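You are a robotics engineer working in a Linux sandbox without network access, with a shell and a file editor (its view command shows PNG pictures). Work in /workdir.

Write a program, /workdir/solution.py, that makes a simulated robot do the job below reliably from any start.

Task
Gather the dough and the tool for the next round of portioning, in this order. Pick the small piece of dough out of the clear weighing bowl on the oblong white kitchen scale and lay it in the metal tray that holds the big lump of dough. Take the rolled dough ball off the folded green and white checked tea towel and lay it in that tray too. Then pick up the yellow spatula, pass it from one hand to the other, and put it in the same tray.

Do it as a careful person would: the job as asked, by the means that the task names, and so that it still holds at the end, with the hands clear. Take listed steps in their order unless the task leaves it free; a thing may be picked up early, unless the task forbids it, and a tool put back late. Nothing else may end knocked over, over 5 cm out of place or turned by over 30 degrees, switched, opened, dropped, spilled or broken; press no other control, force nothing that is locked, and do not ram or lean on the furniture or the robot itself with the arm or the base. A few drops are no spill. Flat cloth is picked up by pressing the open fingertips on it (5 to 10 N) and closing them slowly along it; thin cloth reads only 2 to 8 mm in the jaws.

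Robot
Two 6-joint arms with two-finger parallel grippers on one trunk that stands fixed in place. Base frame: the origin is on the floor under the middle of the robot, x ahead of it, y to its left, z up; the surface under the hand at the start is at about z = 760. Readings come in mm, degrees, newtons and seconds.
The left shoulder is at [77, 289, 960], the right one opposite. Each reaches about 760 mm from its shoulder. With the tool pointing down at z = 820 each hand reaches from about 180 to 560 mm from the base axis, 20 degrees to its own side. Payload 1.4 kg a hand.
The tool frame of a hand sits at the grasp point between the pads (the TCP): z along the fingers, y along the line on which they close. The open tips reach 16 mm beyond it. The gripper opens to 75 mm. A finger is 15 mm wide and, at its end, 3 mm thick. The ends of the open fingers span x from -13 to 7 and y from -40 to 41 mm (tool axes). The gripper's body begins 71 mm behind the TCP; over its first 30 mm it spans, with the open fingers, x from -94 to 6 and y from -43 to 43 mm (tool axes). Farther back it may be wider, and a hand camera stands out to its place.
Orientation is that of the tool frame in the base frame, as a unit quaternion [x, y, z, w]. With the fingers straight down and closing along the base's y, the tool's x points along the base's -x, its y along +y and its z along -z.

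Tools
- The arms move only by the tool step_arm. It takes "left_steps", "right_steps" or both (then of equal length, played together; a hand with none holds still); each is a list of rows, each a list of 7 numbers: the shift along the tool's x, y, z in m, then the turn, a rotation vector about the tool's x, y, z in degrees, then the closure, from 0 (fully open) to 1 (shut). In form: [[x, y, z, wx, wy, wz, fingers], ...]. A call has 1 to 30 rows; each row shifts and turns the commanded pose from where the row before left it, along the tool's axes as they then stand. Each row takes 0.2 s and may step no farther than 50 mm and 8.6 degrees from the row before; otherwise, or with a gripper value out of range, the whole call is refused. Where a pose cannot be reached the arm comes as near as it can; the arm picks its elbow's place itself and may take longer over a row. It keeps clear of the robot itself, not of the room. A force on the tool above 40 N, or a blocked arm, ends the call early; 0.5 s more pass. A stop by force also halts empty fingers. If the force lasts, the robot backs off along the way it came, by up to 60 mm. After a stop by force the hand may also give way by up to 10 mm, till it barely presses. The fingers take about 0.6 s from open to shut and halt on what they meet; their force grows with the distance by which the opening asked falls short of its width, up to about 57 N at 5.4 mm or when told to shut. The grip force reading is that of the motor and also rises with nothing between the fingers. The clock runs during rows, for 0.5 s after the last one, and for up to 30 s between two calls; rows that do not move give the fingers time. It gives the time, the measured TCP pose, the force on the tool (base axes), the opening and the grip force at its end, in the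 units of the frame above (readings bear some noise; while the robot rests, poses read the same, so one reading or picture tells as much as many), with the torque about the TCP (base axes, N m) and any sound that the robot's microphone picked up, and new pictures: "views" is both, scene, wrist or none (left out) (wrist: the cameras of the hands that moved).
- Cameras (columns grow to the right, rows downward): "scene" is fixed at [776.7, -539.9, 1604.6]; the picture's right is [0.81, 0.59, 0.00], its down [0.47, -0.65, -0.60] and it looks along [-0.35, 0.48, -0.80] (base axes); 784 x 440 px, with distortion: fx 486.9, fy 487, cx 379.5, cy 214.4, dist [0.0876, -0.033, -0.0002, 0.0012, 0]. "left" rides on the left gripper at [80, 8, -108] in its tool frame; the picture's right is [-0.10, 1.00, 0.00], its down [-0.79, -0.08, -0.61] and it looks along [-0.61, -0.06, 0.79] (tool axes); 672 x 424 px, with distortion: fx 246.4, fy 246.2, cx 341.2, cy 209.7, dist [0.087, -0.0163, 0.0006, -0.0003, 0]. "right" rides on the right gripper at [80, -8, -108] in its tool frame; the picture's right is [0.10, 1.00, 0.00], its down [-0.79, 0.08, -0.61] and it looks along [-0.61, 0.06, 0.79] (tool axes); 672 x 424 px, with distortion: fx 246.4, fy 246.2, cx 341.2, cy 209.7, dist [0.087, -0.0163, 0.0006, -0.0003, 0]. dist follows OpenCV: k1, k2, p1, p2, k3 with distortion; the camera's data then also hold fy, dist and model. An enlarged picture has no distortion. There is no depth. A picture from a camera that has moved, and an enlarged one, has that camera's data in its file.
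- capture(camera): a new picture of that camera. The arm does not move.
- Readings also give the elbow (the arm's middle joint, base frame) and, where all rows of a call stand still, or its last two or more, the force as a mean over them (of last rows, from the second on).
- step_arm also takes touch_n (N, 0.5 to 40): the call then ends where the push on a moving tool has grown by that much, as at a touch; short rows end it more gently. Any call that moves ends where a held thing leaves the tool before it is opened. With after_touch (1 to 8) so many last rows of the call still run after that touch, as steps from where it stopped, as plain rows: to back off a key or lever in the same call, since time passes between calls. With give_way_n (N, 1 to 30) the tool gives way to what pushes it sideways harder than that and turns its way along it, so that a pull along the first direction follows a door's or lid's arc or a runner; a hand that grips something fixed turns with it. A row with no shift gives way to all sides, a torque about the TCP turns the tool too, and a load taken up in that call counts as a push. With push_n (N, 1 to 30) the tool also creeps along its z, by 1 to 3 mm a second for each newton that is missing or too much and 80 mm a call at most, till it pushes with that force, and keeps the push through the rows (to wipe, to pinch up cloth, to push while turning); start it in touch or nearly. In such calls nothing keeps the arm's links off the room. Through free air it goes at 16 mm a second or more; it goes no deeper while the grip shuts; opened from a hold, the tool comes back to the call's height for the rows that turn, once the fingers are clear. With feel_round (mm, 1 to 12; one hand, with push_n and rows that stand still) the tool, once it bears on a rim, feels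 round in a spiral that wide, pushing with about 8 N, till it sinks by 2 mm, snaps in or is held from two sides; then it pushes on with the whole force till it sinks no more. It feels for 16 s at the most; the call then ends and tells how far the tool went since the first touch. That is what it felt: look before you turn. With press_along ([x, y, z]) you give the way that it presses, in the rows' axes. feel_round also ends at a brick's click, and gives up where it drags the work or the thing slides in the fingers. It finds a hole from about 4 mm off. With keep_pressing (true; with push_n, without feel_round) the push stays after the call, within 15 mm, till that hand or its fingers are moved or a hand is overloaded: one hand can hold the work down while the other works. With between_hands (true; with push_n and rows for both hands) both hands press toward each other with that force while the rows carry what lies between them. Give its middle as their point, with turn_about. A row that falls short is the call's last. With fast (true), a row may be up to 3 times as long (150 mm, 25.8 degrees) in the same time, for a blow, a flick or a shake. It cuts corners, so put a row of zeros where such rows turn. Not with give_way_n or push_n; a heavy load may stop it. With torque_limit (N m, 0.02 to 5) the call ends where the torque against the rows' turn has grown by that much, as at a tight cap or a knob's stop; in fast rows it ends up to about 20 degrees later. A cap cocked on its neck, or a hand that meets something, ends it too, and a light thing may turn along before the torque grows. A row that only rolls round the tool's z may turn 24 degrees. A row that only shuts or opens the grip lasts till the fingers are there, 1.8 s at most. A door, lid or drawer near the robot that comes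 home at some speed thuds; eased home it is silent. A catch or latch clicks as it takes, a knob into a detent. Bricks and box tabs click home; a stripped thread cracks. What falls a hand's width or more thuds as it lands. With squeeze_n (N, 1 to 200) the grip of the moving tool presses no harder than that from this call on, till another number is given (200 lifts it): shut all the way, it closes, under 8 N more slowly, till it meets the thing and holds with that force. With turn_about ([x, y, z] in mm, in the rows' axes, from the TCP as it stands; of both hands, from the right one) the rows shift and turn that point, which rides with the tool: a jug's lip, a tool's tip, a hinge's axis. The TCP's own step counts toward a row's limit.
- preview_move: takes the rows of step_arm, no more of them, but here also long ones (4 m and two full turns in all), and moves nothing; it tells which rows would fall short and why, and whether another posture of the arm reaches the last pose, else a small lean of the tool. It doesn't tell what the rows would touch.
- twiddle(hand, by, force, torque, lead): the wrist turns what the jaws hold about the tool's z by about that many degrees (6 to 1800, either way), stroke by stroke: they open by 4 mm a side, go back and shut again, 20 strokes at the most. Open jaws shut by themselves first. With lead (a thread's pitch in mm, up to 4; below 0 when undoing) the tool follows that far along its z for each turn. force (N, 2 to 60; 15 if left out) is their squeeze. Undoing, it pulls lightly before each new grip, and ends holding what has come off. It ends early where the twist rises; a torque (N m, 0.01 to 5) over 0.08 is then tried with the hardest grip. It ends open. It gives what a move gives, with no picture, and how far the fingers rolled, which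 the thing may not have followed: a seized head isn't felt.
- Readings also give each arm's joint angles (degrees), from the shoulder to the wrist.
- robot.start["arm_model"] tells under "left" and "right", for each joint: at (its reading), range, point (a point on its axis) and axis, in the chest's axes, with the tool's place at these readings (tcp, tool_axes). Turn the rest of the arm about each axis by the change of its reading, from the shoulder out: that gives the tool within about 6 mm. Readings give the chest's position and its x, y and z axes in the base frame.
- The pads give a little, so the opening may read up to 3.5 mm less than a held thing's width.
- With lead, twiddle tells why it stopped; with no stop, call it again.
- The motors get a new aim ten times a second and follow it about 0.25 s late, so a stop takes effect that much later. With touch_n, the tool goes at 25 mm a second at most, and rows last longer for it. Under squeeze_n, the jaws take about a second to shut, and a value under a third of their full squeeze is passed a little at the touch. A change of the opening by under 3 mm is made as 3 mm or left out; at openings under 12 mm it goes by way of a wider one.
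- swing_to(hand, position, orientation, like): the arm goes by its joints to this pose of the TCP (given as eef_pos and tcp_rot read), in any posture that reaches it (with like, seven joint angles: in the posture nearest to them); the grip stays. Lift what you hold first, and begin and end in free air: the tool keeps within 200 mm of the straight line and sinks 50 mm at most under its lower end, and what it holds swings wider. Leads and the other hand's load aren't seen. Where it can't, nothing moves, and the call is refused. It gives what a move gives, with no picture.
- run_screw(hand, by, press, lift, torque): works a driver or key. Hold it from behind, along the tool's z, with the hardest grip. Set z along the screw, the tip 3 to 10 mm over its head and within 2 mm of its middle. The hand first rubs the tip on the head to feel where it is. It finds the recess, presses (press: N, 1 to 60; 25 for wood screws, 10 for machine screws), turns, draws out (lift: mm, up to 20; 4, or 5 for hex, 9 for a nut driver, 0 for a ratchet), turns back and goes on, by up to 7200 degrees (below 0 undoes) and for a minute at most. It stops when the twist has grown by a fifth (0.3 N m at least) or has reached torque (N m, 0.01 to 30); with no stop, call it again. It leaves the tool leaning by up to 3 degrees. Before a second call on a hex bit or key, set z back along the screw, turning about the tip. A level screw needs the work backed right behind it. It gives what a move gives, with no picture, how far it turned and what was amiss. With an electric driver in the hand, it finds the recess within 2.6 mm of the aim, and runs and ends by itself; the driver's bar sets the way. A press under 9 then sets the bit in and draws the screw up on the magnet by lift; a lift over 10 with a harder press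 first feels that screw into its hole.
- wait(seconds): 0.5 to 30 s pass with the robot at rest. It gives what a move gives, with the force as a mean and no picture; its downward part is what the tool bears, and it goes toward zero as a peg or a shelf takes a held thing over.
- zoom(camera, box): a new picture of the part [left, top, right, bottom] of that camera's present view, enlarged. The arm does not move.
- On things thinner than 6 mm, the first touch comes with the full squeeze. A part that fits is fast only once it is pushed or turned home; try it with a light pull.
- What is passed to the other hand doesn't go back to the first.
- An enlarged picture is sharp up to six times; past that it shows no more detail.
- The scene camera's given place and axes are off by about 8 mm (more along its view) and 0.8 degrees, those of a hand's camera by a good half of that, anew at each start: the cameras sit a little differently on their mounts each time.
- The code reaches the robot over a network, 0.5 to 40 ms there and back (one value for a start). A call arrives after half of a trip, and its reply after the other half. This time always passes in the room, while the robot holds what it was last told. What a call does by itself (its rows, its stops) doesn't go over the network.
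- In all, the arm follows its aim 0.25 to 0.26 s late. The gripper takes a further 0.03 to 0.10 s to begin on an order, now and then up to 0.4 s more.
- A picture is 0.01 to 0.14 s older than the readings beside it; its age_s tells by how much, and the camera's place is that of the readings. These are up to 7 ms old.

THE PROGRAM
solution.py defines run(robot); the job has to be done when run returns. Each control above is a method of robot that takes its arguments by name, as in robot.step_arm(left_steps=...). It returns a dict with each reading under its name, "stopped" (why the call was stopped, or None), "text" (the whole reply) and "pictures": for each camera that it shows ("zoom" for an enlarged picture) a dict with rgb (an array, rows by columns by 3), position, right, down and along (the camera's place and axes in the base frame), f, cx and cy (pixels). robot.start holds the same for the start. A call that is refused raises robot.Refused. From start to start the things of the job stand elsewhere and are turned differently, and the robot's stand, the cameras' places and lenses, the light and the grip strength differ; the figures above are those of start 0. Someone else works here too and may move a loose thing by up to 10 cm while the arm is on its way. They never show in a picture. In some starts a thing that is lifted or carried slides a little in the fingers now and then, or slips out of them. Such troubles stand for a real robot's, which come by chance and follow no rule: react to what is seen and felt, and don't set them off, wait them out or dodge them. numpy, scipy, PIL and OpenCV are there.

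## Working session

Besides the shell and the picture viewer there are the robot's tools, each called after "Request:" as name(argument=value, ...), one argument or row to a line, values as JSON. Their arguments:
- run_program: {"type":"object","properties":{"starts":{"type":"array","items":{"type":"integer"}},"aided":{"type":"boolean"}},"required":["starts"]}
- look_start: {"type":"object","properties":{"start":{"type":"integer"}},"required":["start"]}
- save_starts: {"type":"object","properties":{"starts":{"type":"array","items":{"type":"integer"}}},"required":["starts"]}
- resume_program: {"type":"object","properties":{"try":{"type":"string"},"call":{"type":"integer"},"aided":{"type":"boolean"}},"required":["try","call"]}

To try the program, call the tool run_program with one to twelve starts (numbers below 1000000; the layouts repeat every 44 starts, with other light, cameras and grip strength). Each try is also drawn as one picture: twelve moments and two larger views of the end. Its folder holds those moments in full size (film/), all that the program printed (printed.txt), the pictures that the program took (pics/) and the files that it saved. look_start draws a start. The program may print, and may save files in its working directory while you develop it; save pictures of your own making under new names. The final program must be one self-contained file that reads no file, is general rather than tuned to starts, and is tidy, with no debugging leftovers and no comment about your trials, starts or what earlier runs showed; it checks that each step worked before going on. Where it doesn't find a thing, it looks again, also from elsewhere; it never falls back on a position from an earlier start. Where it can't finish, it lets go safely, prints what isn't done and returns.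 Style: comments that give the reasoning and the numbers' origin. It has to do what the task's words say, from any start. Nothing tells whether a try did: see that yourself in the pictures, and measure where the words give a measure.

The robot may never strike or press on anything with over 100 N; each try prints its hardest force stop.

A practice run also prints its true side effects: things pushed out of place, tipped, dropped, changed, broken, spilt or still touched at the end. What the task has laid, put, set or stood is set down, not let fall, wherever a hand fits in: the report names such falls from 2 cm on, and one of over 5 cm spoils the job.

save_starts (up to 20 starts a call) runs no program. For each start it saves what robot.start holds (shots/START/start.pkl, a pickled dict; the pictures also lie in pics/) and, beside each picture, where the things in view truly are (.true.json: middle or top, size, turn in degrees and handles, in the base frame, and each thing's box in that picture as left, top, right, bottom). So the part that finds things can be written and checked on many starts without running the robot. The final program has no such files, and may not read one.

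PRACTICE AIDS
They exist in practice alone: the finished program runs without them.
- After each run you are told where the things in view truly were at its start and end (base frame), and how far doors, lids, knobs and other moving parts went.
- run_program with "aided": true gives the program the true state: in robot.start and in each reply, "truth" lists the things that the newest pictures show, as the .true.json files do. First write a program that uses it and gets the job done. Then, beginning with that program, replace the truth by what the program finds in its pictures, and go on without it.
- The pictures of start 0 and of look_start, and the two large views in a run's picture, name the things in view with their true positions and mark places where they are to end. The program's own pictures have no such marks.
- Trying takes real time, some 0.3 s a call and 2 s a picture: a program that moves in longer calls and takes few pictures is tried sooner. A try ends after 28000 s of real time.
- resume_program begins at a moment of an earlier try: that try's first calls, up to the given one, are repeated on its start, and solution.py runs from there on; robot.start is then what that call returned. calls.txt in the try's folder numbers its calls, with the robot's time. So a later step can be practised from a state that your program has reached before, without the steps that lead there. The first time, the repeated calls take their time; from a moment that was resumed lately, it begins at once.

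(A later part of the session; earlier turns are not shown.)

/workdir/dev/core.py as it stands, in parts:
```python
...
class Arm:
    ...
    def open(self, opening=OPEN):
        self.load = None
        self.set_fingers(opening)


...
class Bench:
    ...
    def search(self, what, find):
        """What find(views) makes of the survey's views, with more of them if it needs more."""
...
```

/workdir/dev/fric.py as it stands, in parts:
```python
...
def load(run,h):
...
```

```bash
cd /workdir; cat > dev/t_grips.py <<'E'
import sys,re,glob
for d in sorted(sum([glob.glob(f'/workdir/runs/{p}') for p in sys.argv[1:]],[])):
    L=[l for l in open(d+'/log.txt')]
    out=None
    for i,l in enumerate(L):
        if ' settle ' in l:
            st=[]; j=i+1
            while j<len(L) and 'step' in L[j] and ' 4 rows' in L[j]: st.append(re.search(r' w ([\d.]+) gf ([-\d.]+)',L[j]).groups()); j+=1
            if len(st)>=2 and float(st[-1][0])<float(st[0][0])-2:
                sp=[x for x in L[:i] if ' spot ' in x and 'dough' in x][-1]; pl=[x for x in L[:i] if 'plan_dough_grip' in x and 'radius' in x][-1]
                fg=[re.search(r'follow_grip (\w+) (\[.*?\])',x).groups() for x in L[j:j+25] if 'follow_grip' in x][:2]
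                print(d[-11:],l.split()[0],'piece' if 'piece' in sp else 'ball ',re.search(r'radius [\d.]+',pl).group(),' '.join('%s/%s'%s for s in st),'lift',re.search(r' w ([\d.]+) gf ([-\d.]+)',L[j]).groups(),*[f'{a} {b}' for a,b in fg])
E
python dev/t_grips.py '019*' '020*' '021*' | sed 's/  */ /g'
```

```text
019_start17 [107] piece radius 12.3 27.3/0.0 24.2/0.1 20.3/0.8 lift ('20.3', '0.1') True [ 2.9 0. 12.7] True [ 2.9 0. 12.7]
/019_start4 [56] piece radius 12.0 26.0/0.0 23.1/0.1 18.3/1.0 lift ('18.1', '0.3') True [ 2.4 -0. 11.7] True [ 1.7 0. 11.1]
/019_start5 [73] piece radius 12.5 27.9/0.1 23.7/0.1 20.8/0.2 lift ('20.8', '0.3') True [ 3.7 -0. 9.5] True [ 5.8 -0. 10.8]
020_start17 [50] piece radius 12.2 26.9/0.1 23.0/0.1 19.1/0.5 lift ('19.1', '0.4') True [ 2.4 0. 11.5] True [ 2.4 0. 11.5]
020_start17 [76] ball radius 13.8 30.0/0.0 27.3/0.7 23.0/0.1 lift ('23.0', '0.0') True [-2.5 0. 8.9] True [-3.7 0. 7.9]
/020_start4 [47] piece radius 12.1 27.3/0.1 23.1/0.0 18.3/1.3 lift ('18.3', '0.8') True [-3.5 0. 12.4] True [-3.5 0. 12.4]
/020_start4 [74] ball radius 14.0 31.5/0.0 27.3/0.0 23.5/0.4 lift ('23.3', '0.1') True [-1.5 0. 9.5] True [-1.5 0. 9.5]
/020_start5 [68] piece radius 12.3 26.9/0.0 23.9/0.0 19.9/0.6 lift ('19.9', '0.2') True [ 1.2 -0. 11.9] True [ 3.9 -0. 13.6]
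/020_start5 [96] ball radius 13.8 30.4/0.4 26.5/0.1 23.3/0.9 lift ('23.3', '0.4') True [ 0.9 -0. 14. ] True [-1.7 0. 12.1]
/020_start7 [65] piece radius 12.2 26.8/0.4 23.8/0.1 18.8/0.1 lift ('18.8', '0.2') True [ 5.4 0. 12.4] True [ 5.4 0. 12.4]
/020_start7 [97] ball radius 13.8 30.0/0.2 27.0/0.0 23.2/0.1 lift ('23.0', '0.1') True [ 1. -0. 10.5] True [ 5.9 -0. 13.6]
/021_start0 [30] piece radius 12.1 26.9/0.1 23.1/0.0 19.9/0.0 lift ('19.9', '0.0') True [ 8.3 0. 12.7] True [ 8.3 0. 12.7]
/021_start0 [56] ball radius 14.2 31.1/0.1 26.9/0.1 24.1/0.1 lift ('24.1', '0.2') True [-1.8 0. 8.6] True [-2.2 0. 8.1]
021_start13 [28] piece radius 12.2 27.0/0.0 23.2/0.0 19.0/0.5 lift ('19.0', '0.5') True [ 2.7 0. 13.1] True [ 1.7 0. 12.4]
021_start13 [55] ball radius 13.6 29.6/0.1 26.6/0.1 22.8/0.3 lift ('22.8', '0.5') True [0.2 0. 8.8] True [0.4 0. 8.8]
021_start16 [36] piece radius 12.4 27.0/0.4 24.0/0.1 20.0/0.6 lift ('20.0', '0.5') True [ 0.9 0. 10.2] True [ 1.3 0. 10.3]
021_start16 [63] ball radius 14.3 31.2/1.6 27.6/2.5 25.0/0.0 lift ('25.0', '0.1') False [-1.3 -0. 10. ]
021_start16 [84] ball radius 13.7 29.2/0.7 25.4/1.1 21.6/0.8 lift ('21.6', '0.1') True [-3.3 0. 8.5] True [-3.4 0. 8.3]
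021_start18 [31] piece radius 12.2 26.9/0.3 23.0/0.1 19.2/0.5 lift ('19.2', '0.1') True [ 1.2 0. 12.4] True [ 0.2 0. 11.6]
021_start18 [59] ball radius 13.7 29.8/0.0 26.6/0.1 23.0/1.3 lift ('22.7', '0.4') True [-0.7 0. 8.4] True [-0.9 0. 8.2]
021_start25 [65] piece radius 12.3 27.5/0.0 23.5/0.1 20.5/0.2 lift ('20.5', '0.0') True [ 3.8 -0. 13.1] True [ 4.1 -0. 13.3]
021_start25 [94] ball radius 14.0 30.8/1.0 26.8/0.3 24.4/0.5 lift ('24.2', '0.0') False [-1.3 0. 11.4]
021_start25 [117] ball radius 13.9 30.8/0.3 26.8/0.2 22.1/1.1 lift ('21.8', '0.1') True [-1.2 -0. 13. ] True [-3.5 0. 11.4]
021_start31 [30] piece radius 12.2 27.0/0.1 22.9/0.0 20.0/0.1 lift ('20.0', '0.1') True [ 7. 0. 14.4] True [ 7.1 0. 14.5]
021_start31 [59] ball radius 13.6 30.2/1.2 26.3/0.3 23.4/0.0 lift ('23.4', '0.1') False [-1.4 -0. 10.1]
021_start31 [79] ball radius 12.7 26.8/0.5 23.9/0.3 20.5/0.0 lift ('20.5', '0.0') False [ 0.4 0. 10.5]
021_start31 [99] ball radius 11.5 23.7/0.8 20.0/1.2 16.6/0.2 lift ('16.6', '0.1') True [ 4.5 0. 13.7] True [ 4.4 0. 13.6]
021_start34 [29] piece radius 12.0 26.9/0.0 23.1/0.6 18.2/0.6 lift ('18.2', '0.3') True [ 0.1 0. 10.5] True [ 0.7 0. 10.9]
/021_start6 [31] piece radius 12.2 27.1/0.0 23.1/0.2 19.8/0.0 lift ('19.8', '0.2') False [3.2 0. 9.6]
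/021_start6 [57] piece radius 8.8 19.5/0.0 15.5/0.9 10.6/1.7 lift ('10.6', '0.0') True [ 6.2 -0. 13.4] True [ 6.2 -0. 13.4]
/021_start6 [83] ball radius 13.8 29.7/0.0 26.7/0.0 22.4/0.2 lift ('22.4', '0.4') True [-2.3 0. 8.4] True [-2.5 0. 8.3]
```

```bash
cd /workdir; python - <<'E'
import pickle,glob,os
for d in ('010_start0','010_start3','011_start0','011_start3'):
    f=f'runs/{d}/rec.pkl'
    if not os.path.exists(f): print(d,os.listdir('runs/'+d)); continue
    rec=pickle.load(open(f,'rb')); show=0
    for n,(nm,k,r) in enumerate(rec):
        if nm!='step_arm': continue
        h='left' if 'left_steps' in k else 'right'
        if 'squeeze_n' in k and k['squeeze_n']<20: show=3
        if show: show-=1; print(d,n,h[0],len(k[h+'_steps']),'cl %.2f'%k[h+'_steps'][-1][6],k.get('squeeze_n'),'t',r['time'],'w',r[h+'_gripper_width'],'gf',r[h+'_grasp_force'],r['stopped'] or '')
E
for d in 010_start0 011_start0; do head -c 1500 runs/$d/printed.txt; done
```

```text
010_start0 ['film', 'calls.txt', 'solution.py', 'printed.txt', 'pics', 'film.png']
010_start3 ['film', 'calls.txt', 'solution.py', 'printed.txt', 'pics', 'film.png']
Traceback (most recent call last):
  File "solution.py", line 1804, in run
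    park(h)
    ~~~~^^^
  File "solution.py", line 1790, in park
    p=arm_base(h)+[163,163*SIDE[h],60]; go(h,inverse_kinematics(h,(p,pointing(h,p))),45)
                                        ~~^^^^^^^^^^^^^^^^^^^^^^^^^^^^^^^^^^^^^^^^^^^^^^
  File "solution.py", line 1787, in go
    r=robot.step_arm(**k); REC.append(('step_arm',k,r)); cmd[h]=P[-1],R[-1]
Refused: the rows must be a list of 1 to 30 entries
```

```bash
cd /workdir; wc -l src/*.py; cat src/a_base.py src/f_move.py
```

```text
  181 src/a_base.py
  149 src/b_view.py
  224 src/c_calib.py
  165 src/d_find.py
  108 src/e_eyes.py
  302 src/f_move.py
  261 src/g_plan.py
  189 src/h_bench.py
  493 src/i_job.py
 2072 total
"""Gather the dough and the spatula in the work tray.

Lengths are in mm and angles in degrees, in the base frame unless said otherwise. A pose is a
pair (position, rotation matrix); where noted, both may be stacks of many poses.
"""
import itertools

import cv2
import numpy as np
from scipy import ndimage
from scipy.linalg import block_diag
from scipy.optimize import least_squares
from scipy.spatial import cKDTree
from scipy.spatial.transform import Rotation

TABLE = 760.0
TRAY_FLOOR, TOWEL, SCALE, BOWL_FLOOR = TABLE + 2, TABLE + 14, TABLE + 31, TABLE + 42
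DOUGH_MIDDLE = 11.5                    # a ball's or a piece's middle above what it lies on
SIDE = {"left": 1.0, "right": -1.0}
OTHER = {"left": "right", "right": "left"}
X, Y, Z = np.eye(3)
DOWN = np.diag([-1.0, 1.0, -1.0])


class Trouble(Exception):
    """A step did not work out; the message says how."""


# ---------------------------------------------------------------- geometry

def turn(axis, degrees):
    """Rotation matrix about an axis; a stack of them for an array of angles."""
    return Rotation.from_rotvec(np.multiply.outer(degrees, axis), degrees=True).as_matrix()


def inverse(rot):
    return np.swapaxes(rot, -1, -2)


def rotated(rot, vector):
    return np.einsum("...ij,...j->...i", rot, vector)


def placed(pose, points):
    """Points given in the frame of a pose (or of each of a stack), in the base frame."""
    return pose[0][..., None, :] + points @ inverse(pose[1])


def chained(a, b):
    """The pose b, given in the frame of a, in the base frame."""
    return a[0] + rotated(a[1], b[0]), a[1] @ b[1]


def undone(pose):
    return -rotated(inverse(pose[1]), pose[0]), inverse(pose[1])


def unit(v):
    return v / np.linalg.norm(v, axis=-1, keepdims=True)


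def combinations(*values):
    """One flat array for each argument, together running through all combinations."""
    return [a.ravel() for a in np.meshgrid(*values, indexing="ij")]


def sin(degrees):
    return np.sin(np.radians(degrees))


def cos(degrees):
    return np.cos(np.radians(degrees))


def atan2(y, x):
    return np.degrees(np.arctan2(y, x))


CIRCLE = turn(Z, np.arange(0.0, 360, 10)) @ X


# ---------------------------------------------------------------- the arm's kinematics
# The lengths and ranges are those of robot.start["arm_model"]. The six joints are counted
# alike for both arms: azimuth, shoulder, elbow, and the wrist's pitch, yaw and roll.

UPPER_ARM, FOREARM, WRIST_LINK = 264.0, 252.24, 74.0
STRAIGHT = 13.76                       # the elbow's reading with the arm stretched out
TCP_FROM_WRIST = np.array([44.0, 0.0, 166.3])
# Some degrees inside the ranges. The elbow stays 13 degrees bent, which costs 3 mm of reach:
# any straighter, and the few mm by which the command leads the tool are out of reach.
LOWEST = np.array([-140.0, -80.0, STRAIGHT + 13, -84.0, -82.0, -113.0])
HIGHEST = np.array([140.0, 110.0, 165.0, 84.0, 82.0, 113.0])


def arm_base(hand):
    return np.array([60.0, 300.0 * SIDE[hand], 960.0])


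def joints_read(reply, hand):
    q = np.delete(reply[hand + "_joint angles"], 2)
    return (q - [0, 0, 0, 0, 90, 0]) * [-SIDE[hand], 1, 1, 1, SIDE[hand], SIDE[hand]]


def forward_kinematics(hand, q):
    azimuth, shoulder, elbow, bend, yaw, roll = np.moveaxis(q, -1, 0)
    forearm, pitch = shoulder + elbow - STRAIGHT, shoulder + elbow + bend - 180
    out = 20 + UPPER_ARM * sin(shoulder) + FOREARM * sin(forearm) - WRIST_LINK * sin(pitch)
    up = UPPER_ARM * cos(shoulder) + FOREARM * cos(forearm) - WRIST_LINK * cos(pitch)
    wrist = arm_base(hand) + np.stack([out * cos(azimuth), out * sin(azimuth), up], -1)
    rot = turn(Z, azimuth) @ turn(Y, pitch) @ turn(X, yaw) @ turn(Z, roll) @ DOWN
    return wrist + rot @ TCP_FROM_WRIST, rot


def inverse_kinematics(hand, pose):
    """Elbow-up joints for a pose or a stack; beyond reach the elbow comes out straight."""
    x, y, z = np.moveaxis(pose[0] - pose[1] @ TCP_FROM_WRIST - arm_base(hand), -1, 0)
    azimuth = atan2(y, x)
    rot = turn(Z, -azimuth) @ pose[1] @ DOWN
    pitch = atan2(rot[..., 0, 2], rot[..., 2, 2])
    yaw = atan2(-rot[..., 1, 2], np.hypot(rot[..., 1, 0], rot[..., 1, 1]))
    roll = atan2(rot[..., 1, 0], rot[..., 1, 1])
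    out, up = np.hypot(x, y) - 20 + WRIST_LINK * sin(pitch), z + WRIST_LINK * cos(pitch)
    cosine = (out ** 2 + up ** 2 - UPPER_ARM ** 2 - FOREARM ** 2) / (2 * UPPER_ARM * FOREARM)
    knee = np.degrees(np.arccos(np.clip(cosine, -1, 1)))
    shoulder = atan2(out, up) - atan2(FOREARM * sin(knee), UPPER_ARM + FOREARM * cos(knee))
    elbow = knee + STRAIGHT
    return np.stack([azimuth, shoulder, elbow, pitch - shoulder - elbow + 180, yaw, roll], -1)


def spare_travel(q):
    """How far the joint nearest to its limit still is from it; below 0 is out of range."""
    return np.minimum(q - LOWEST, HIGHEST - q).min(-1)


def gravity_torques(q):
    """N m on shoulder, elbow and wrist pitch, for links of 1.3 and 0.9 kg and a 1.5 kg hand."""
    wrist = -1.55 * sin(q[..., 1] + q[..., 2] + q[..., 3] - 180)
    elbow = wrist + 4.85 * sin(q[..., 1] + q[..., 2] - STRAIGHT)
    none = 0 * wrist
    return np.stack([none, elbow + 7.9 * sin(q[..., 1]), elbow, wrist, none, none], -1)


def pointing(hand, place, tilt=0.0, lean=0.0, roll=0.0):
    """Fingers down at a place, then tilted away from the arm's base, leant aside and rolled."""
    x, y, _ = np.moveaxis(place - arm_base(hand), -1, 0)
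    return turn(Z, atan2(y, x)) @ turn(Y, -tilt) @ turn(X, lean) @ turn(Z, roll) @ DOWN


# ---------------------------------------------------------------- the hand's shape
# In the tool frame, from the description of the gripper and from pictures of it.

OPEN = 75.0
TIP = 16.0


def block(x, y, z, step=9):
    """Points at most a step apart on the faces of a box, given by its three spans."""
    axes = [np.linspace(a, b, int(np.ceil((b - a) / step)) + 1) for a, b in (x, y, z)]
    points = np.column_stack(combinations(*axes))
    return points[(points[:, :, None] == np.array([x, y, z])).any((1, 2))]


def finger(opening, sign):
    """A finger is a wedge: its edge on the camera's side is straight, the other slants."""
    slices = []
    for z in (TIP, 12, *range(7, -69, -6)):
        back = np.interp(z, [-52, -37, TIP], [-92, -50, -4])
        thickness = np.interp(z, [-55, -10, TIP], [25, 7, 2.6])
        slices.append(block((back, 6.5), (opening / 2, opening / 2 + thickness), (z, z)))
    return np.vstack(slices) * [1, sign, 1]


PALM = block((-94, 6), (-43, 43), (-88, -64))
MOTOR = block((-73, -15), (-29, 29), (-180, -88))
STALK = block((-15, 80), (-13, 13), (-124, -114))
CAMERA = [87, 0, -117.5] + block((-11, 11), (-20, 20), (-9, 9)) @ turn(Y, 37.5)


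def hand_parts(opening):
    return [finger(opening, 1), finger(opening, -1), PALM, MOTOR, STALK, CAMERA]


# ---------------------------------------------------------------- moving

def dead_band(q):
    """By how many degrees friction keeps each joint behind its aim: up to 10 mm at the tips.

    Fitted to moves in free air, less 15 %, so that a joint rather stops short than overshoots.
    """
    return 0.85 * ([0.18, 0.17, 0.5, 0.2, 0.3, 0.27]
                   + abs(gravity_torques(q)) * [0, 0.07, 0.01, 0.13, 0, 0])


def between(hand, start, end, t):
    """The joints at the shares t of the way between two postures.

    The TCP goes round the arm's base, out and up at even rates, so it never sags on the way.
    """
    ends = forward_kinematics(hand, np.array([start, end]))[0] - arm_base(hand)
    polar = np.column_stack([atan2(ends[:, 1], ends[:, 0]), np.hypot(*ends.T[:2]), ends[:, 2]])
    azimuth, out, up = (polar[0] + np.outer(t, polar[1] - polar[0])).T
    places = arm_base(hand) + np.column_stack([out * cos(azimuth), out * sin(azimuth), up])
    rots = forward_kinematics(hand, start + np.outer(t, end - start))[1]
    q = inverse_kinematics(hand, (places, rots))
    # Out of reach the elbow stays bent; its neighbours make up for that, or the tips would dip.
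    q += np.outer((LOWEST[2] - 3 - q[:, 2]).clip(0), [0, -0.49, 1, -0.51, 0, 0])
    return q.clip(np.minimum(LOWEST - 3, start), np.maximum(HIGHEST + 3, start))


def steps_along(hand, path):
    """The shifts (m) and turns of step_arm's rows that lead the tool along a path of joints."""
    places, rots = forward_kinematics(hand, path)
    shifts, turns = chained(undone((places[:-1], rots[:-1])), (places[1:], rots[1:]))
    return np.hstack([shifts / 1000, Rotation.from_matrix(turns).as_rotvec(degrees=True)])


def rows_needed(steps, shift, angle):
    """How many rows of at most a shift and an angle each step takes."""
    return (np.linalg.norm(steps.reshape(-1, 2, 3), axis=2) / [shift / 1000, angle]).max(1)


class Arm:
    """One arm, moved by true poses."""

    def __init__(self, robot, calibration, hand):
        self.robot, self.calibration, self.hand = robot, calibration, hand
        self.joints, self.opening = joints_read(robot.start, hand), OPEN
        self.aim, self.closure = self.joints, 0.0      # what was last commanded
        self.lead = np.zeros(6)        # where each joint's aim is meant to be in its dead band
        self.load = None               # points of what it holds, in the tool frame

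    @property
    def pose(self):
        return self.calibration.true_pose(self.hand, self.joints)

    def spare(self, pose):
        return spare_travel(self.calibration.joints_for(self.hand, pose))

    def shifted(self, pose, shift=0.0):
        """The pose shifted, and tilted away from the arm's base as far as the reach requires."""
        x, y, _ = pose[0] - arm_base(self.hand)
        rots = turn(unit(np.array([y, -x, 0])), np.arange(0.0, 30)) @ pose[1]
        spare = self.spare((pose[0] + shift, rots))
        return pose[0] + shift, rots[np.minimum(spare, 0).argmax()]

    def above(self, pose, height):
        """A pose to come down from. Far out it lies a little inward, so that on the way down all
        joints keep turning one way, whatever small corrections are made."""
        stretch = np.interp(self.calibration.joints_for(self.hand, pose)[2], [50, 80], [0.3, 0])
        return self.shifted(pose, height * (Z - stretch * unit((pose[0] - arm_base(self.hand))
                                                               * [1, 1, 0])))

    def play(self, aims, **options):
        """Command joints one after another, and rest a row, so that the arm has settled.

        Returns False if a row fell short, which ends the call.
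        """
        path = [self.aim]
        for aim in (*aims, aims[-1]):  # a row may take 50 mm and 8.6 degrees
            parts = int(rows_needed(steps_along(self.hand, np.array([path[-1], aim])), 45, 8)[0])
            path += list(np.linspace(path[-1], aim, parts + 2)[1:])
        rows = [[*map(float, step), self.closure] for step in steps_along(self.hand, np.array(path))]
        for first in range(0, len(rows), 30):
            reply = self.robot.step_arm(**{self.hand + "_steps": rows[first:first + 30]}, **options)
            self.aim = self.joints = joints_read(reply, self.hand)
            self.opening = reply[self.hand + "_gripper_width"]
            if reply["stopped"]:
                raise Trouble(f"the {self.hand} arm was stopped: {reply['stopped']}")
            if any("out of reach" in key for key in reply):
                return False
        self.aim = self.trued(aims[-1])
        return True

    def trued(self, aim):
        """The aim, corrected by where the joints have come to rest.

        Rows are relative, so the aim is only known to 1 mm and 0.1 degrees. At full stretch that
        is several degrees of the elbow, much more than the dead band leaves open.
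        """
        steps = slopes(lambda q: steps_along(self.hand, np.array([aim, q]))[0], aim)
        doubt = np.linalg.inv(steps) * ([0.001] * 3 + [0.1] * 3)
        cov, band = doubt @ doubt.T, dead_band(aim)
        surprise = self.joints + self.lead * band - aim
        return aim + cov @ np.linalg.solve(cov + np.diag((0.7 * band) ** 2), surprise)

    def aims_to(self, end, pace):
        """Aims that bring the joints to end with the least jerk, since the soft arm rings.

        A joint that turns round only moves once its aim has crossed the dead band, so the aim
        jumps across. It never lies beyond the band, so what the tips meet is pressed lightly.
        """
        way = steps_along(self.hand, between(self.hand, self.joints, end, np.linspace(0, 1, 20)))
        t = np.linspace(0, 1, int(1.9 * rows_needed(way, pace, 2 + pace / 6).sum()) + 4)
        path = between(self.hand, self.joints, end, t ** 3 * (10 - 15 * t + 6 * t * t))
        leads = [(self.aim - self.joints) / dead_band(self.joints)]
        for change, band in zip(np.diff(path, axis=0), dead_band(path[1:])):
            leads.append((leads[-1].clip(-1, 1) + 20 * change / band).clip(-1, 1))
        self.lead = leads[-1]
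        return (path + leads * dead_band(path))[1:]

    def go(self, pose, pace=40.0):
        """Ease to a pose at up to pace mm a row."""
        end = between(self.hand, self.joints, self.calibration.joints_for(self.hand, pose), [1])[0]
        near = np.linalg.norm(self.calibration.true_pose(self.hand, end)[0] - pose[0]) < 8
        if not (near and any(self.play(self.aims_to(end, pace)) for _ in range(3))
                or self.miss(pose) < 8):
            raise Trouble(f"the {self.hand} arm can't reach {pose[0].round()}")

    def miss(self, pose):
        return np.linalg.norm(self.pose[0] - pose[0])

    def settle(self, pose, within=2.0):
        """Creep to a pose. Friction lets the arm stop some mm off, so try up to three times."""
        for _ in range(3):
            self.go(pose, pace=8)
            if self.miss(pose) < within:
                break
        if self.miss(pose) > 10:
            raise Trouble(f"the {self.hand} hand is held up {self.miss(pose):.0f} mm short")

    def set_fingers(self, opening, **options):
        """Open or close to a width, and return the width at which the fingers stop."""
        self.closure = float(1 - min(opening, OPEN) / OPEN)
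        self.play([self.aim] * 3, **options)
        return self.opening

    def open(self, opening=OPEN):
        self.load = None
        self.set_fingers(opening)


# ---------------------------------------------------------------- keeping clear

HAND = np.vstack(hand_parts(0.0))
SPREAD = np.zeros_like(HAND)           # how each point moves for a mm of opening
SPREAD[:2 * len(finger(0, 1)), 1] = np.repeat([0.5, -0.5], len(finger(0, 1)))
# The room that each point needs: the tips come close to the surface, while 2 degrees of doubt
# and the rims' own few mm make it a centimetre for the body.
NEEDS = np.interp(np.linalg.norm(HAND - TIP * Z, axis=1), [8, 30, 70], [1.0, 4.0, 10.0])


class Tray:
    """A tray's lie, and where there is dough in it (on a grid that moves with the tray)."""
    CELLS = np.column_stack(combinations(*[np.arange(-128.0, 129, 2)] * 2, [0.0]))

    def __init__(self, lie, views):
        self.lie, self.filled = lie, np.zeros(len(self.CELLS), bool)
        self.take_stock(views)

    def cells(self):
        return placed(level_pose(self.lie, TRAY_FLOOR + DOUGH_MIDDLE), self.CELLS)

    def take_stock(self, views):
        """Dough hides the floor behind it, so it counts where most views agree on it."""
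        shown = np.array([view.shows(self.cells()) for view in views])
        dough = np.array([view.sample(view.dough, self.cells()) for view in views]) * shown
        self.filled = np.where(shown.any(0), dough.sum(0) > 0.6 * shown.sum(0), self.filled)

    def stocked(self, point):
        """Whether there was dough at a point when stock was last taken."""
        return (np.linalg.norm((self.cells()[self.filled] - point)[:, :2], axis=1) < 6).any()

    def holds(self, points):
        return TRAY.share(*own_plane(self.lie, points)) < 0.97


class Room:
    """A map of how high things stand. The hands come from above, so nothing else is needed."""
    CORNER, CELL, SHAPE = np.array([-100.0, -900.0]), 2.0, (560, 900)
    REACHES = (0, 2, 4, 6, 10, 14, 18)         # the distances at which gap() feels sideways

    def __init__(self):
        self.trays, self.checks = [], np.zeros((0, 3))
        self.bowl = self.scale = None  # the bowl's lie, and the one it has in its place on the scale
        self.redraw()

    def index(self, points):
        x, y = np.moveaxis(np.rint((points[..., :2] - self.CORNER) / self.CELL).astype(int), -1, 0)
        return x.clip(0, self.SHAPE[0] - 1) * self.SHAPE[1] + y.clip(0, self.SHAPE[1] - 1)

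    def widened(self, heights, reach):
        disc = cv2.getStructuringElement(cv2.MORPH_ELLIPSE, (2 * int(reach / self.CELL) + 1,) * 2)
        return cv2.dilate(heights.reshape(self.SHAPE), disc).ravel()

    def redraw(self):
        grid = self.CORNER + self.CELL * np.column_stack(combinations(*map(np.arange, self.SHAPE)))
        heights = np.full(len(grid), TABLE, np.float32)

        def stand(where, level):
            np.maximum(heights, np.where(where, level, 0), out=heights)

        def near(points, reach):
            marked = np.zeros(len(grid), np.uint8)
            marked[self.index(points)] = 1
            return self.widened(marked, reach) > 0

        stand((grid[:, 0] < BEAM_FRONT + 4) & (abs(grid[:, 1]) < BEAM_END + 4), BEAM_TOP)
        stand(near(self.checks, 30), TOWEL)
        for tray in self.trays:
            share = TRAY.share(*own_plane(tray.lie, grid))
            stand(share < 1.04, np.where(share < 0.89, TRAY_FLOOR, TRAY.level))
            stand(near(tray.cells()[tray.filled], 4), TRAY_FLOOR + 40)
        if self.bowl is not None:
            # The bowl's floor is flat to 0.62 of the rim and curves up from there. The scale
            # lies crosswise under it, and its keys stand out on one side or the other.
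            share = BOWL.share(*own_plane(self.bowl, grid))
            stand(share < 1.02, BOWL_FLOOR + np.interp(share, [0.62, 0.72, 0.8, 1], [0, 4, 15, 63]))
            x, y = own_plane(self.scale, grid)
            stand((abs(x) < 82) & (abs(y) < 140), SCALE)
        self.heights = [self.widened(heights, reach) for reach in self.REACHES]
        self.spaces = self.CELL * ndimage.distance_transform_edt(
            heights.reshape(self.SHAPE) <= TRAY_FLOOR).ravel()

    def level(self, points):
        return self.heights[0][self.index(points)]

    def space(self, points):
        """How far the bare table or tray floor extends round points."""
        return self.spaces[self.index(points)]

    def gap(self, points):
        """The points' distance from the things; below 0, how deep they are in them."""
        index, z = self.index(points), points[..., 2].astype(np.float32)
        gap = z - self.heights[0][index]
        for reach, heights in zip(self.REACHES[1:], self.heights[1:]):
            gap = np.minimum(gap, np.hypot(np.float32(reach), (z - heights[index]).clip(0)))
        return gap

    def crowding(self, poses, opening):
        """By how much the hand at each pose lacks the room that it needs."""
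        points = HAND + np.multiply.outer(opening, SPREAD)
        return (NEEDS - self.gap(placed(poses, points))).max(-1).clip(0)


def cheapest(costs, surcharge):
    """The index and value of the least cost + surcharge(indices); the latter is slow and >= 0."""
    order = np.argsort(costs)[:np.isfinite(costs).sum()]
    best = (None, np.inf)
    for first in range(0, len(order), 200):
        batch = order[first:first + 200]
        if costs[batch[0]] >= best[1]:
            break
        totals = costs[batch] + surcharge(batch)
        if totals.min() < best[1]:
            best = (batch[totals.argmin()], totals.min())
    return best


def picked(poses, index):
    return poses[0][index], poses[1][index]


def strain(arm, poses, least=0.0):
    """A cost for poses: none in mid range, some near a joint's limit, endless beyond."""
    spare = arm.spare(poses)
    return np.where(spare < least, np.inf, (1 - spare / 15).clip(0) * 1.5)


def steepness(axes):
    """By how many degrees axes are off the level."""
    return np.degrees(np.arcsin(abs(axes[..., 2]).clip(0, 1)))


def travel(arm, room, goal):
    """Go to a pose: up as far as needed, across, and down. A load is carried low and slowly."""
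    points = np.vstack([HAND + arm.opening * SPREAD] + [arm.load] * (arm.load is not None))
    start, ways = arm.pose, []
    for level in np.arange(min(start[0][2], goal[0][2]), TABLE + 290, 15):
        ends = [arm.shifted(pose, max(level - pose[0][2], 0) * Z) for pose in (start, goal)]
        joints = between(arm.hand, *(arm.calibration.joints_for(arm.hand, end) for end in ends),
                         np.linspace(0, 1, 40))
        gap = room.gap(placed(arm.calibration.true_pose(arm.hand, joints), points)).min()
        ways.append((gap, ends))
        if gap >= 18:
            break
    up, over = max(ways, key=lambda way: way[0], default=(0, (start, goal)))[1]
    pace = 45 if arm.load is None else 30
    if up[0][2] > start[0][2] + 1:
        arm.go(up, pace / 2)
    arm.go(over, pace)
    if over[0][2] > goal[0][2] + 1:
        arm.go(goal, pace / 2)
```

```bash
cd /workdir; cat src/g_plan.py
```

```text
# ---------------------------------------------------------------- planning grips and places
# Costs are in mm of missing room, or what is judged to be as bad as that.

def plan_look(arm, own_view, points, level, tilts, lean=0.0, roll=0.0):
    """The pose at a level from which a hand's camera sees points best: many, near, from above.

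    The hand stays on this side of the points, since tall packets stand behind the things.
    """
    farthest = np.median(np.linalg.norm((points - arm_base(arm.hand))[:, :2], axis=1))
    azimuth, out, tilt = combinations(np.arange(-75, 76, 5), np.arange(200, max(farthest, 260), 20),
                                      tilts)
    places = arm_base(arm.hand) * [1, 1, 0] + np.column_stack(
        [out * cos(azimuth), out * sin(azimuth), level + 0 * out])
    poses = places, pointing(arm.hand, places, tilt, lean, roll)
    cameras = chained(poses, arm.calibration.mounted(arm.hand))
    away = points - cameras[0][:, None]
    shown = own_view.shows(placed(own_view.pose, away @ cameras[1]))
    worth = (shown * -away[..., 2] / (away ** 2).sum(-1)).sum(1)
    allowed = (arm.spare(poses) > 3) & ((places[:, 0] > 240) | (abs(places[:, 1]) > 480))
    return picked(poses, np.where(allowed, worth, -1).argmax())


PAD = np.array([-0.5, 0.0, 9.0])       # where dough sits best: its middle 7 mm in from the tips
TIP_CORNERS = np.array([[-4.0, 0, TIP], [6.5, 0, TIP]])
STILL = np.zeros(3), np.eye(3)


def plan_dough_grip(arm, room, middle, radius, focus, motion=STILL):
    """The best pose and opening for taking a bit of dough, as (cost, pose, opening).

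    Far out the fingers have to tilt to reach, and then the palm comes near the bowl's rim.
    With a motion, the cost is what it would be once the dough and all round it have so moved.
    """
    heading, tilt, bank = combinations(np.arange(-120, 121, 5), np.arange(-36, 67, 3),
                                       np.arange(-20, 21, 5))
    x, y, _ = motion[1].T @ (placed(motion, middle[None])[0] - arm_base(arm.hand))
    rots = turn(Z, atan2(y, x) + heading) @ turn(X, bank) @ turn(Y, -tilt) @ DOWN
    closing = rots[:, :, 1]
    # Lengthwise or askew, a piece needs more opening and may twist out. Leave 7 mm a side.
    extra = 2 * (np.hypot(radius, closing @ focus) - radius)
    opening = 2 * radius + extra + 14
    # Tilted tips reach lower. They must stay within 8.5 mm under the middle, off the floor,
    # so the dough then sits less deep between them, towards their corner.
    sunk = (8.5 - (opening / 2 + 2.6) * abs(closing[:, 2])
            + (rots[:, 2] @ (TIP_CORNERS - TIP_CORNERS[1]).T).min(1))
    inward = (PAD - TIP_CORNERS[1]) / 7
    depth = (sunk / (rots[:, 2] @ inward).clip(0.1)).clip(None, 7)
    poses = middle - rotated(rots, TIP_CORNERS[1] + np.outer(depth, inward)), rots
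    costs = (strain(arm, chained(motion, poses)) + 0.02 * abs(tilt) + 0.05 * abs(bank)
             + 0.004 * abs(heading) + 0.3 * extra + 0.3 * (7 - depth) ** 2)
    best, cost = cheapest(costs, lambda i: room.crowding(picked(poses, i), opening[i]))
    return (cost, None, None) if best is None else (cost, picked(poses, best), opening[best])


RIM_OPENING = 50.0
RIM_GRIP = np.array([-6.0, 0.0, -1.0])         # the middle of a finger's width, 17 mm from its tip


def motion_between(lie, goal):
    return chained(level_pose(goal, 0), undone(level_pose(lie, 0)))


def drawn_in(arm, room, yaw):
    """The bowl's lie 30 mm nearer to an arm. It still stands firm: the plate's radius is 53."""
    return np.r_[room.scale[:2] + 30 * unit(arm_base(arm.hand)[:2] - room.scale[:2]), yaw]


def plan_bowl_turn(arm, room, *dough):
    """The lie of the bowl, drawn in and turned, that makes dough easiest to take: (cost, lie)."""
    best = np.inf, None
    for angle in sorted(range(-105, 106, 15), key=abs):
        lie, cost = drawn_in(arm, room, room.scale[2] + angle), 0.04 * abs(angle)
        if cost < best[0]:
            cost += plan_dough_grip(arm, room, *dough, motion_between(room.bowl, lie))[0]
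        best = min(best, (cost, lie), key=lambda plan: plan[0])
    return best


def plan_stroke(arm, room, goal):
    """How to slide the bowl by its rim as far as one grip allows on the way to a lie.

    It is turned while drawn in, where more of the rim is within reach. Returns the tool's pose
    in the bowl's frame, the move of the tool that lifts it off the rim, and the lies to go through.
    """
    corners = [drawn_in(arm, room, lie[2]) for lie in (room.bowl, goal)]
    way = [room.bowl]
    for corner in corners * int(abs(goal[2] - room.bowl[2]) > 20) + [goal]:
        parts = int(np.ceil(np.linalg.norm(corner - way[-1]) / 16))
        way += list(np.linspace(way[-1], corner, parts + 1)[1:])
    # The fingers straddle the wall, which leans out by 24 degrees at the sides and 31 at the ends.
    # They come and go along its slope: along themselves they would meet the rim where it curves.
    which, flip, tilt = combinations(np.arange(0, len(BOWL.points), 2), [-90, 90],
                                     np.arange(-35, 11, 5))
    rim = np.column_stack([BOWL.points[which], np.full(len(which), BOWL.level)])
    walls = turn(Z, BOWL.normals[which])
    walls = walls @ turn(Y, atan2((walls[:, :, 0] * rim).sum(1), 205))
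    rots = walls @ turn(Z, flip) @ turn(Y, tilt) @ DOWN
    grips, rises = (rim - rots @ RIM_GRIP, rots), 45 * rotated(inverse(rots), walls[:, :, 2])
    poses = [chained(level_pose(lie, 0), grips) for lie in way]
    strains = np.array([np.maximum(strain(arm, pose), strain(arm, chained(pose, (rises, STILL[1]))))
                        for pose in poses])
    covered = np.minimum(np.linalg.norm(np.diff(way, axis=0), axis=1).cumsum(), 200)
    costs = (np.maximum.accumulate(strains)[1:] + 0.04 * abs(tilt + 15)
             + 0.2 * (200 - covered[:, None]))
    best, _ = cheapest(costs.min(0), lambda i: room.crowding(picked(poses[0], i), RIM_OPENING))
    if best is None:
        raise Trouble("the bowl's rim is out of reach")
    return picked(grips, best), (rises[best], STILL[1]), way[1:costs[:, best].argmin() + 2]


def plan_dough_place(arm, room, tray, held_at, keep_free):
    """The best pose for laying down dough, held at a point of the tool, as (cost, pose)."""
    spots = placed(level_pose(tray.lie, TRAY_FLOOR + DOUGH_MIDDLE + 3.5), np.column_stack(
        combinations(*[np.arange(-100.0, 101, 10)] * 2, [0.0])))
    space = room.space(spots)
    if keep_free is not None:
        space = np.minimum(space, np.linalg.norm(spots[:, None] - keep_free, axis=2).min(1))
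    which, tilt, roll = combinations(np.flatnonzero(space > 16), np.arange(0, 61, 5),
                                     np.arange(-60, 61, 30))
    if not len(which):
        return np.inf, None
    rots = pointing(arm.hand, spots[which], tilt, 0.0, roll)
    poses = spots[which] - rots @ held_at, rots
    costs = (strain(arm, poses) + 0.03 * tilt + 0.1 * steepness(rots[:, :, 1])
             + 0.2 * (40 - space[which]).clip(0) + 0.003 * np.linalg.norm(
                 poses[0] - arm.pose[0], axis=1))
    best, cost = cheapest(costs, lambda i: room.crowding(picked(poses, i), 38.0))
    return cost, None if best is None else picked(poses, best)


# The handle is free from -16 to 64. One hand takes it by the blade, which is about the centre
# of mass, the other by the ring. Both close on its sides, one from each face of the spatula.
BY_BLADE, BY_RING = 0.0, 48.0
WIDE_PARTS = SPATULA[abs(SPATULA[:, 1]) > 7]
CLAMP = np.vstack([points[points[:, 2] > -30] for points in (finger(12, 1), finger(12, -1))])
HANDLE_OPENING, STANDOFF = 36.0, 55.0
TIP_MIDDLE = np.array([1.0, 0.0, TIP])
OVER = turn(X, 180.0)


def backed(poses, distance):
    return poses[0] - distance * poses[1][..., 2], poses[1]


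def handle_grips(along, yaw, tilt, lean, depth):
    """Tool poses in the spatula's frame: from above, with the tips depth past the handle's middle."""
    rots = turn(X, lean) @ turn(Z, yaw) @ turn(Y, tilt) @ DOWN
    # A tip is 10 mm wide; tilted or leant, its lowest corner is what counts.
    rise = 5 * abs(sin(tilt)) + 9 * abs(sin(lean)) - depth
    return np.column_stack([along + 0 * rise, 0 * rise, rise]) - rots @ TIP_MIDDLE, rots


def leeway(grips, points):
    """How far the fingers, shut on the handle in each of some grips, stay from points."""
    return cKDTree(points).query(placed(grips, CLAMP))[0].min(-1)


def plan_spatula_grip(arm, room, lying, along, yaw):
    """The best grip for taking the spatula up, as (cost, tool pose in the spatula's frame)."""
    tilt, lean = combinations(np.arange(-30, 51, 5), np.arange(-15, 16, 5))
    grips = handle_grips(along, yaw + 0 * tilt, tilt, lean, 3.5)
    poses = chained(lying, grips)
    costs = (strain(arm, poses) + 0.05 * abs(tilt) + 0.4 * abs(lean)
             + 0.5 * (7 - leeway(grips, WIDE_PARTS)).clip(0))
    # The tips are meant to touch, so judge the room from a little higher.
    best, cost = cheapest(costs, lambda i: room.crowding(
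        (poses[0][i] + 3 * Z, poses[1][i]), HANDLE_OPENING))
    return cost, None if best is None else picked(grips, best)


def spatula_beds(room, tray):
    """The poses in which the spatula fits on the tray's bare floor, and their costs."""
    x, y, yaw = combinations(*[np.arange(-104.0, 105, 13)] * 2, np.arange(0, 360, 15))
    beds = chained(level_pose(tray.lie, TRAY_FLOOR + 3.5),
                   (np.column_stack([x, y, 0 * x]), turn(Z, yaw)))
    outline = placed(beds, SPATULA[SPATULA[:, 2] < -3])
    inside = tray.holds(outline.reshape(-1, 3)).reshape(outline.shape[:2])
    space = (inside * room.space(outline)).min(1)
    return picked(beds, space > 3), 0.3 * (20 - space[space > 3]).clip(0)


def plan_spatula_place(arm, room, beds, grip):
    """The best pose of the hand for laying the spatula down, as (cost, pose).

    Held from below, it is laid face down. Far out the hand has to lean, and sets the blade
    down on an edge, which leaves it 10 mm to tip at the most.
    """
    if not len(beds[1]):
        return np.inf, None
    which, roll = combinations(np.arange(len(beds[1])), np.arange(-30, 31, 10))
    lying = chained(picked(beds[0], which), (np.zeros(3), turn(X, roll + 180 * (grip[1][2, 2] > 0))))
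    tips = np.column_stack(combinations([-4, 6.5], [-13, 13], [TIP]))
    blade = np.column_stack(combinations([-50], [-20, 20], [-2.5, 2.5]))
    lowest = placed(lying, np.vstack([placed(grip, tips), blade]))[..., 2].min(1)
    poses = chained((lying[0] + np.outer(TRAY_FLOOR - lowest, Z), lying[1]), grip)
    costs = strain(arm, poses) + beds[1][which] + 0.12 * abs(roll)
    best, cost = cheapest(costs, lambda i: room.crowding((poses[0][i] + 3 * Z, poses[1][i]), 20.0))
    return cost, None if best is None else picked(poses, best)


def taking_grips(giving):
    """Grips from the other face, with the tips 5 mm past the handle, as (cost, grip).

    One camera tells the distance to 5 mm only, so the fingers keep as far as they can from the
    blade, the ring and, with 4 mm more, the giving fingers.
    """
    face = np.zeros(3), OVER if giving[1][2, 2] < 0 else np.eye(3)
    along = np.arange(-8.0, 60, 2)
    for yaw, tilt in itertools.product([0, 180], range(-20, 41, 10)):
        grips = chained(face, handle_grips(along, yaw + 0 * along, tilt + 0 * along, 0 * along, 8.5))
        free = np.minimum(leeway(grips, WIDE_PARTS), leeway(grips, placed(giving, CLAMP)) - 4)
        grip = picked(grips, free.argmax())
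        # The camera sees 90 mm of the spatula on its own side of the fingers, 170 mm beyond.
        blind = grip[0][0] > 20 and grip[1][0, 0] < 0
        if free.max() > 8:
            yield 0.02 * abs(tilt) + 0.4 * max(15 - free.max(), 0) + blind, grip


def plan_meeting(giver, taker, room, giving, taking):
    """Where the hands meet, face to face in front of the robot: (cost, the spatula's pose)."""
    x, y, z, swing, dip, spin = combinations(
        np.arange(300, 501, 50), np.arange(-120, 121, 60), [100, 135, 170],
        *[np.arange(-40, 41, 20)] * 2, np.arange(0, 360, 30))
    rots = turn(Z, swing) @ turn(X, dip - 90 * SIDE[giver.hand]) @ turn(Z, spin)
    meetings = np.column_stack([x, y, TABLE + z]), rots @ OVER if giving[1][2, 2] > 0 else rots
    costs = 0.02 * (z - 100) + 0.01 * (abs(swing) + abs(dip)) + 0.005 * (abs(y) + abs(x - 350))
    stops = [(arm, backed(grip, back)) for arm, grip in ((giver, giving), (taker, taking))
             for back in (0, STANDOFF)]
    for arm, grip in stops:
        left = np.isfinite(costs)
        if left.any():
            costs[left] += strain(arm, chained(picked(meetings, left), grip), least=4)

    def crowding(i):                   # with 25 mm to spare below, since the hands swing in
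        lower = meetings[0][i] - 25 * Z, meetings[1][i]
        return (10 - room.gap(placed(lower, SPATULA)).min(1)).clip(0) + sum(
            room.crowding(chained(lower, grip), OPEN) for _, grip in stops)

    best, cost = cheapest(costs, crowding)
    return cost, None if best is None else picked(meetings, best)


def plan_pass(room, beds, givings):
    """The best of some (cost, giver, taker, giving grip), with all that follows from it.

    Returns the giver, its grip, the taker's grip and the spatula's pose where they meet.
    """
    options = [(cost + more, giver, taker, giving, taking) for cost, giver, taker, giving in givings
               if giving is not None for more, taking in taking_grips(giving)]
    least, best = np.inf, None
    for cost, giver, taker, giving, taking in sorted(options, key=lambda option: option[0]):
        if cost + 2 < least:           # no meeting is free, so don't hunt for gains under 2
            cost += plan_spatula_place(taker, room, beds, taking)[0]
        if cost + 2 < least:
            more, meeting = plan_meeting(giver, taker, room, giving, taking)
            if cost + more < least:
                least, best = cost + more, (giver, giving, taking, meeting)
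    if least > 30:
        raise Trouble("the hands can't both pass the spatula on and reach the tray with it")
    return best
```

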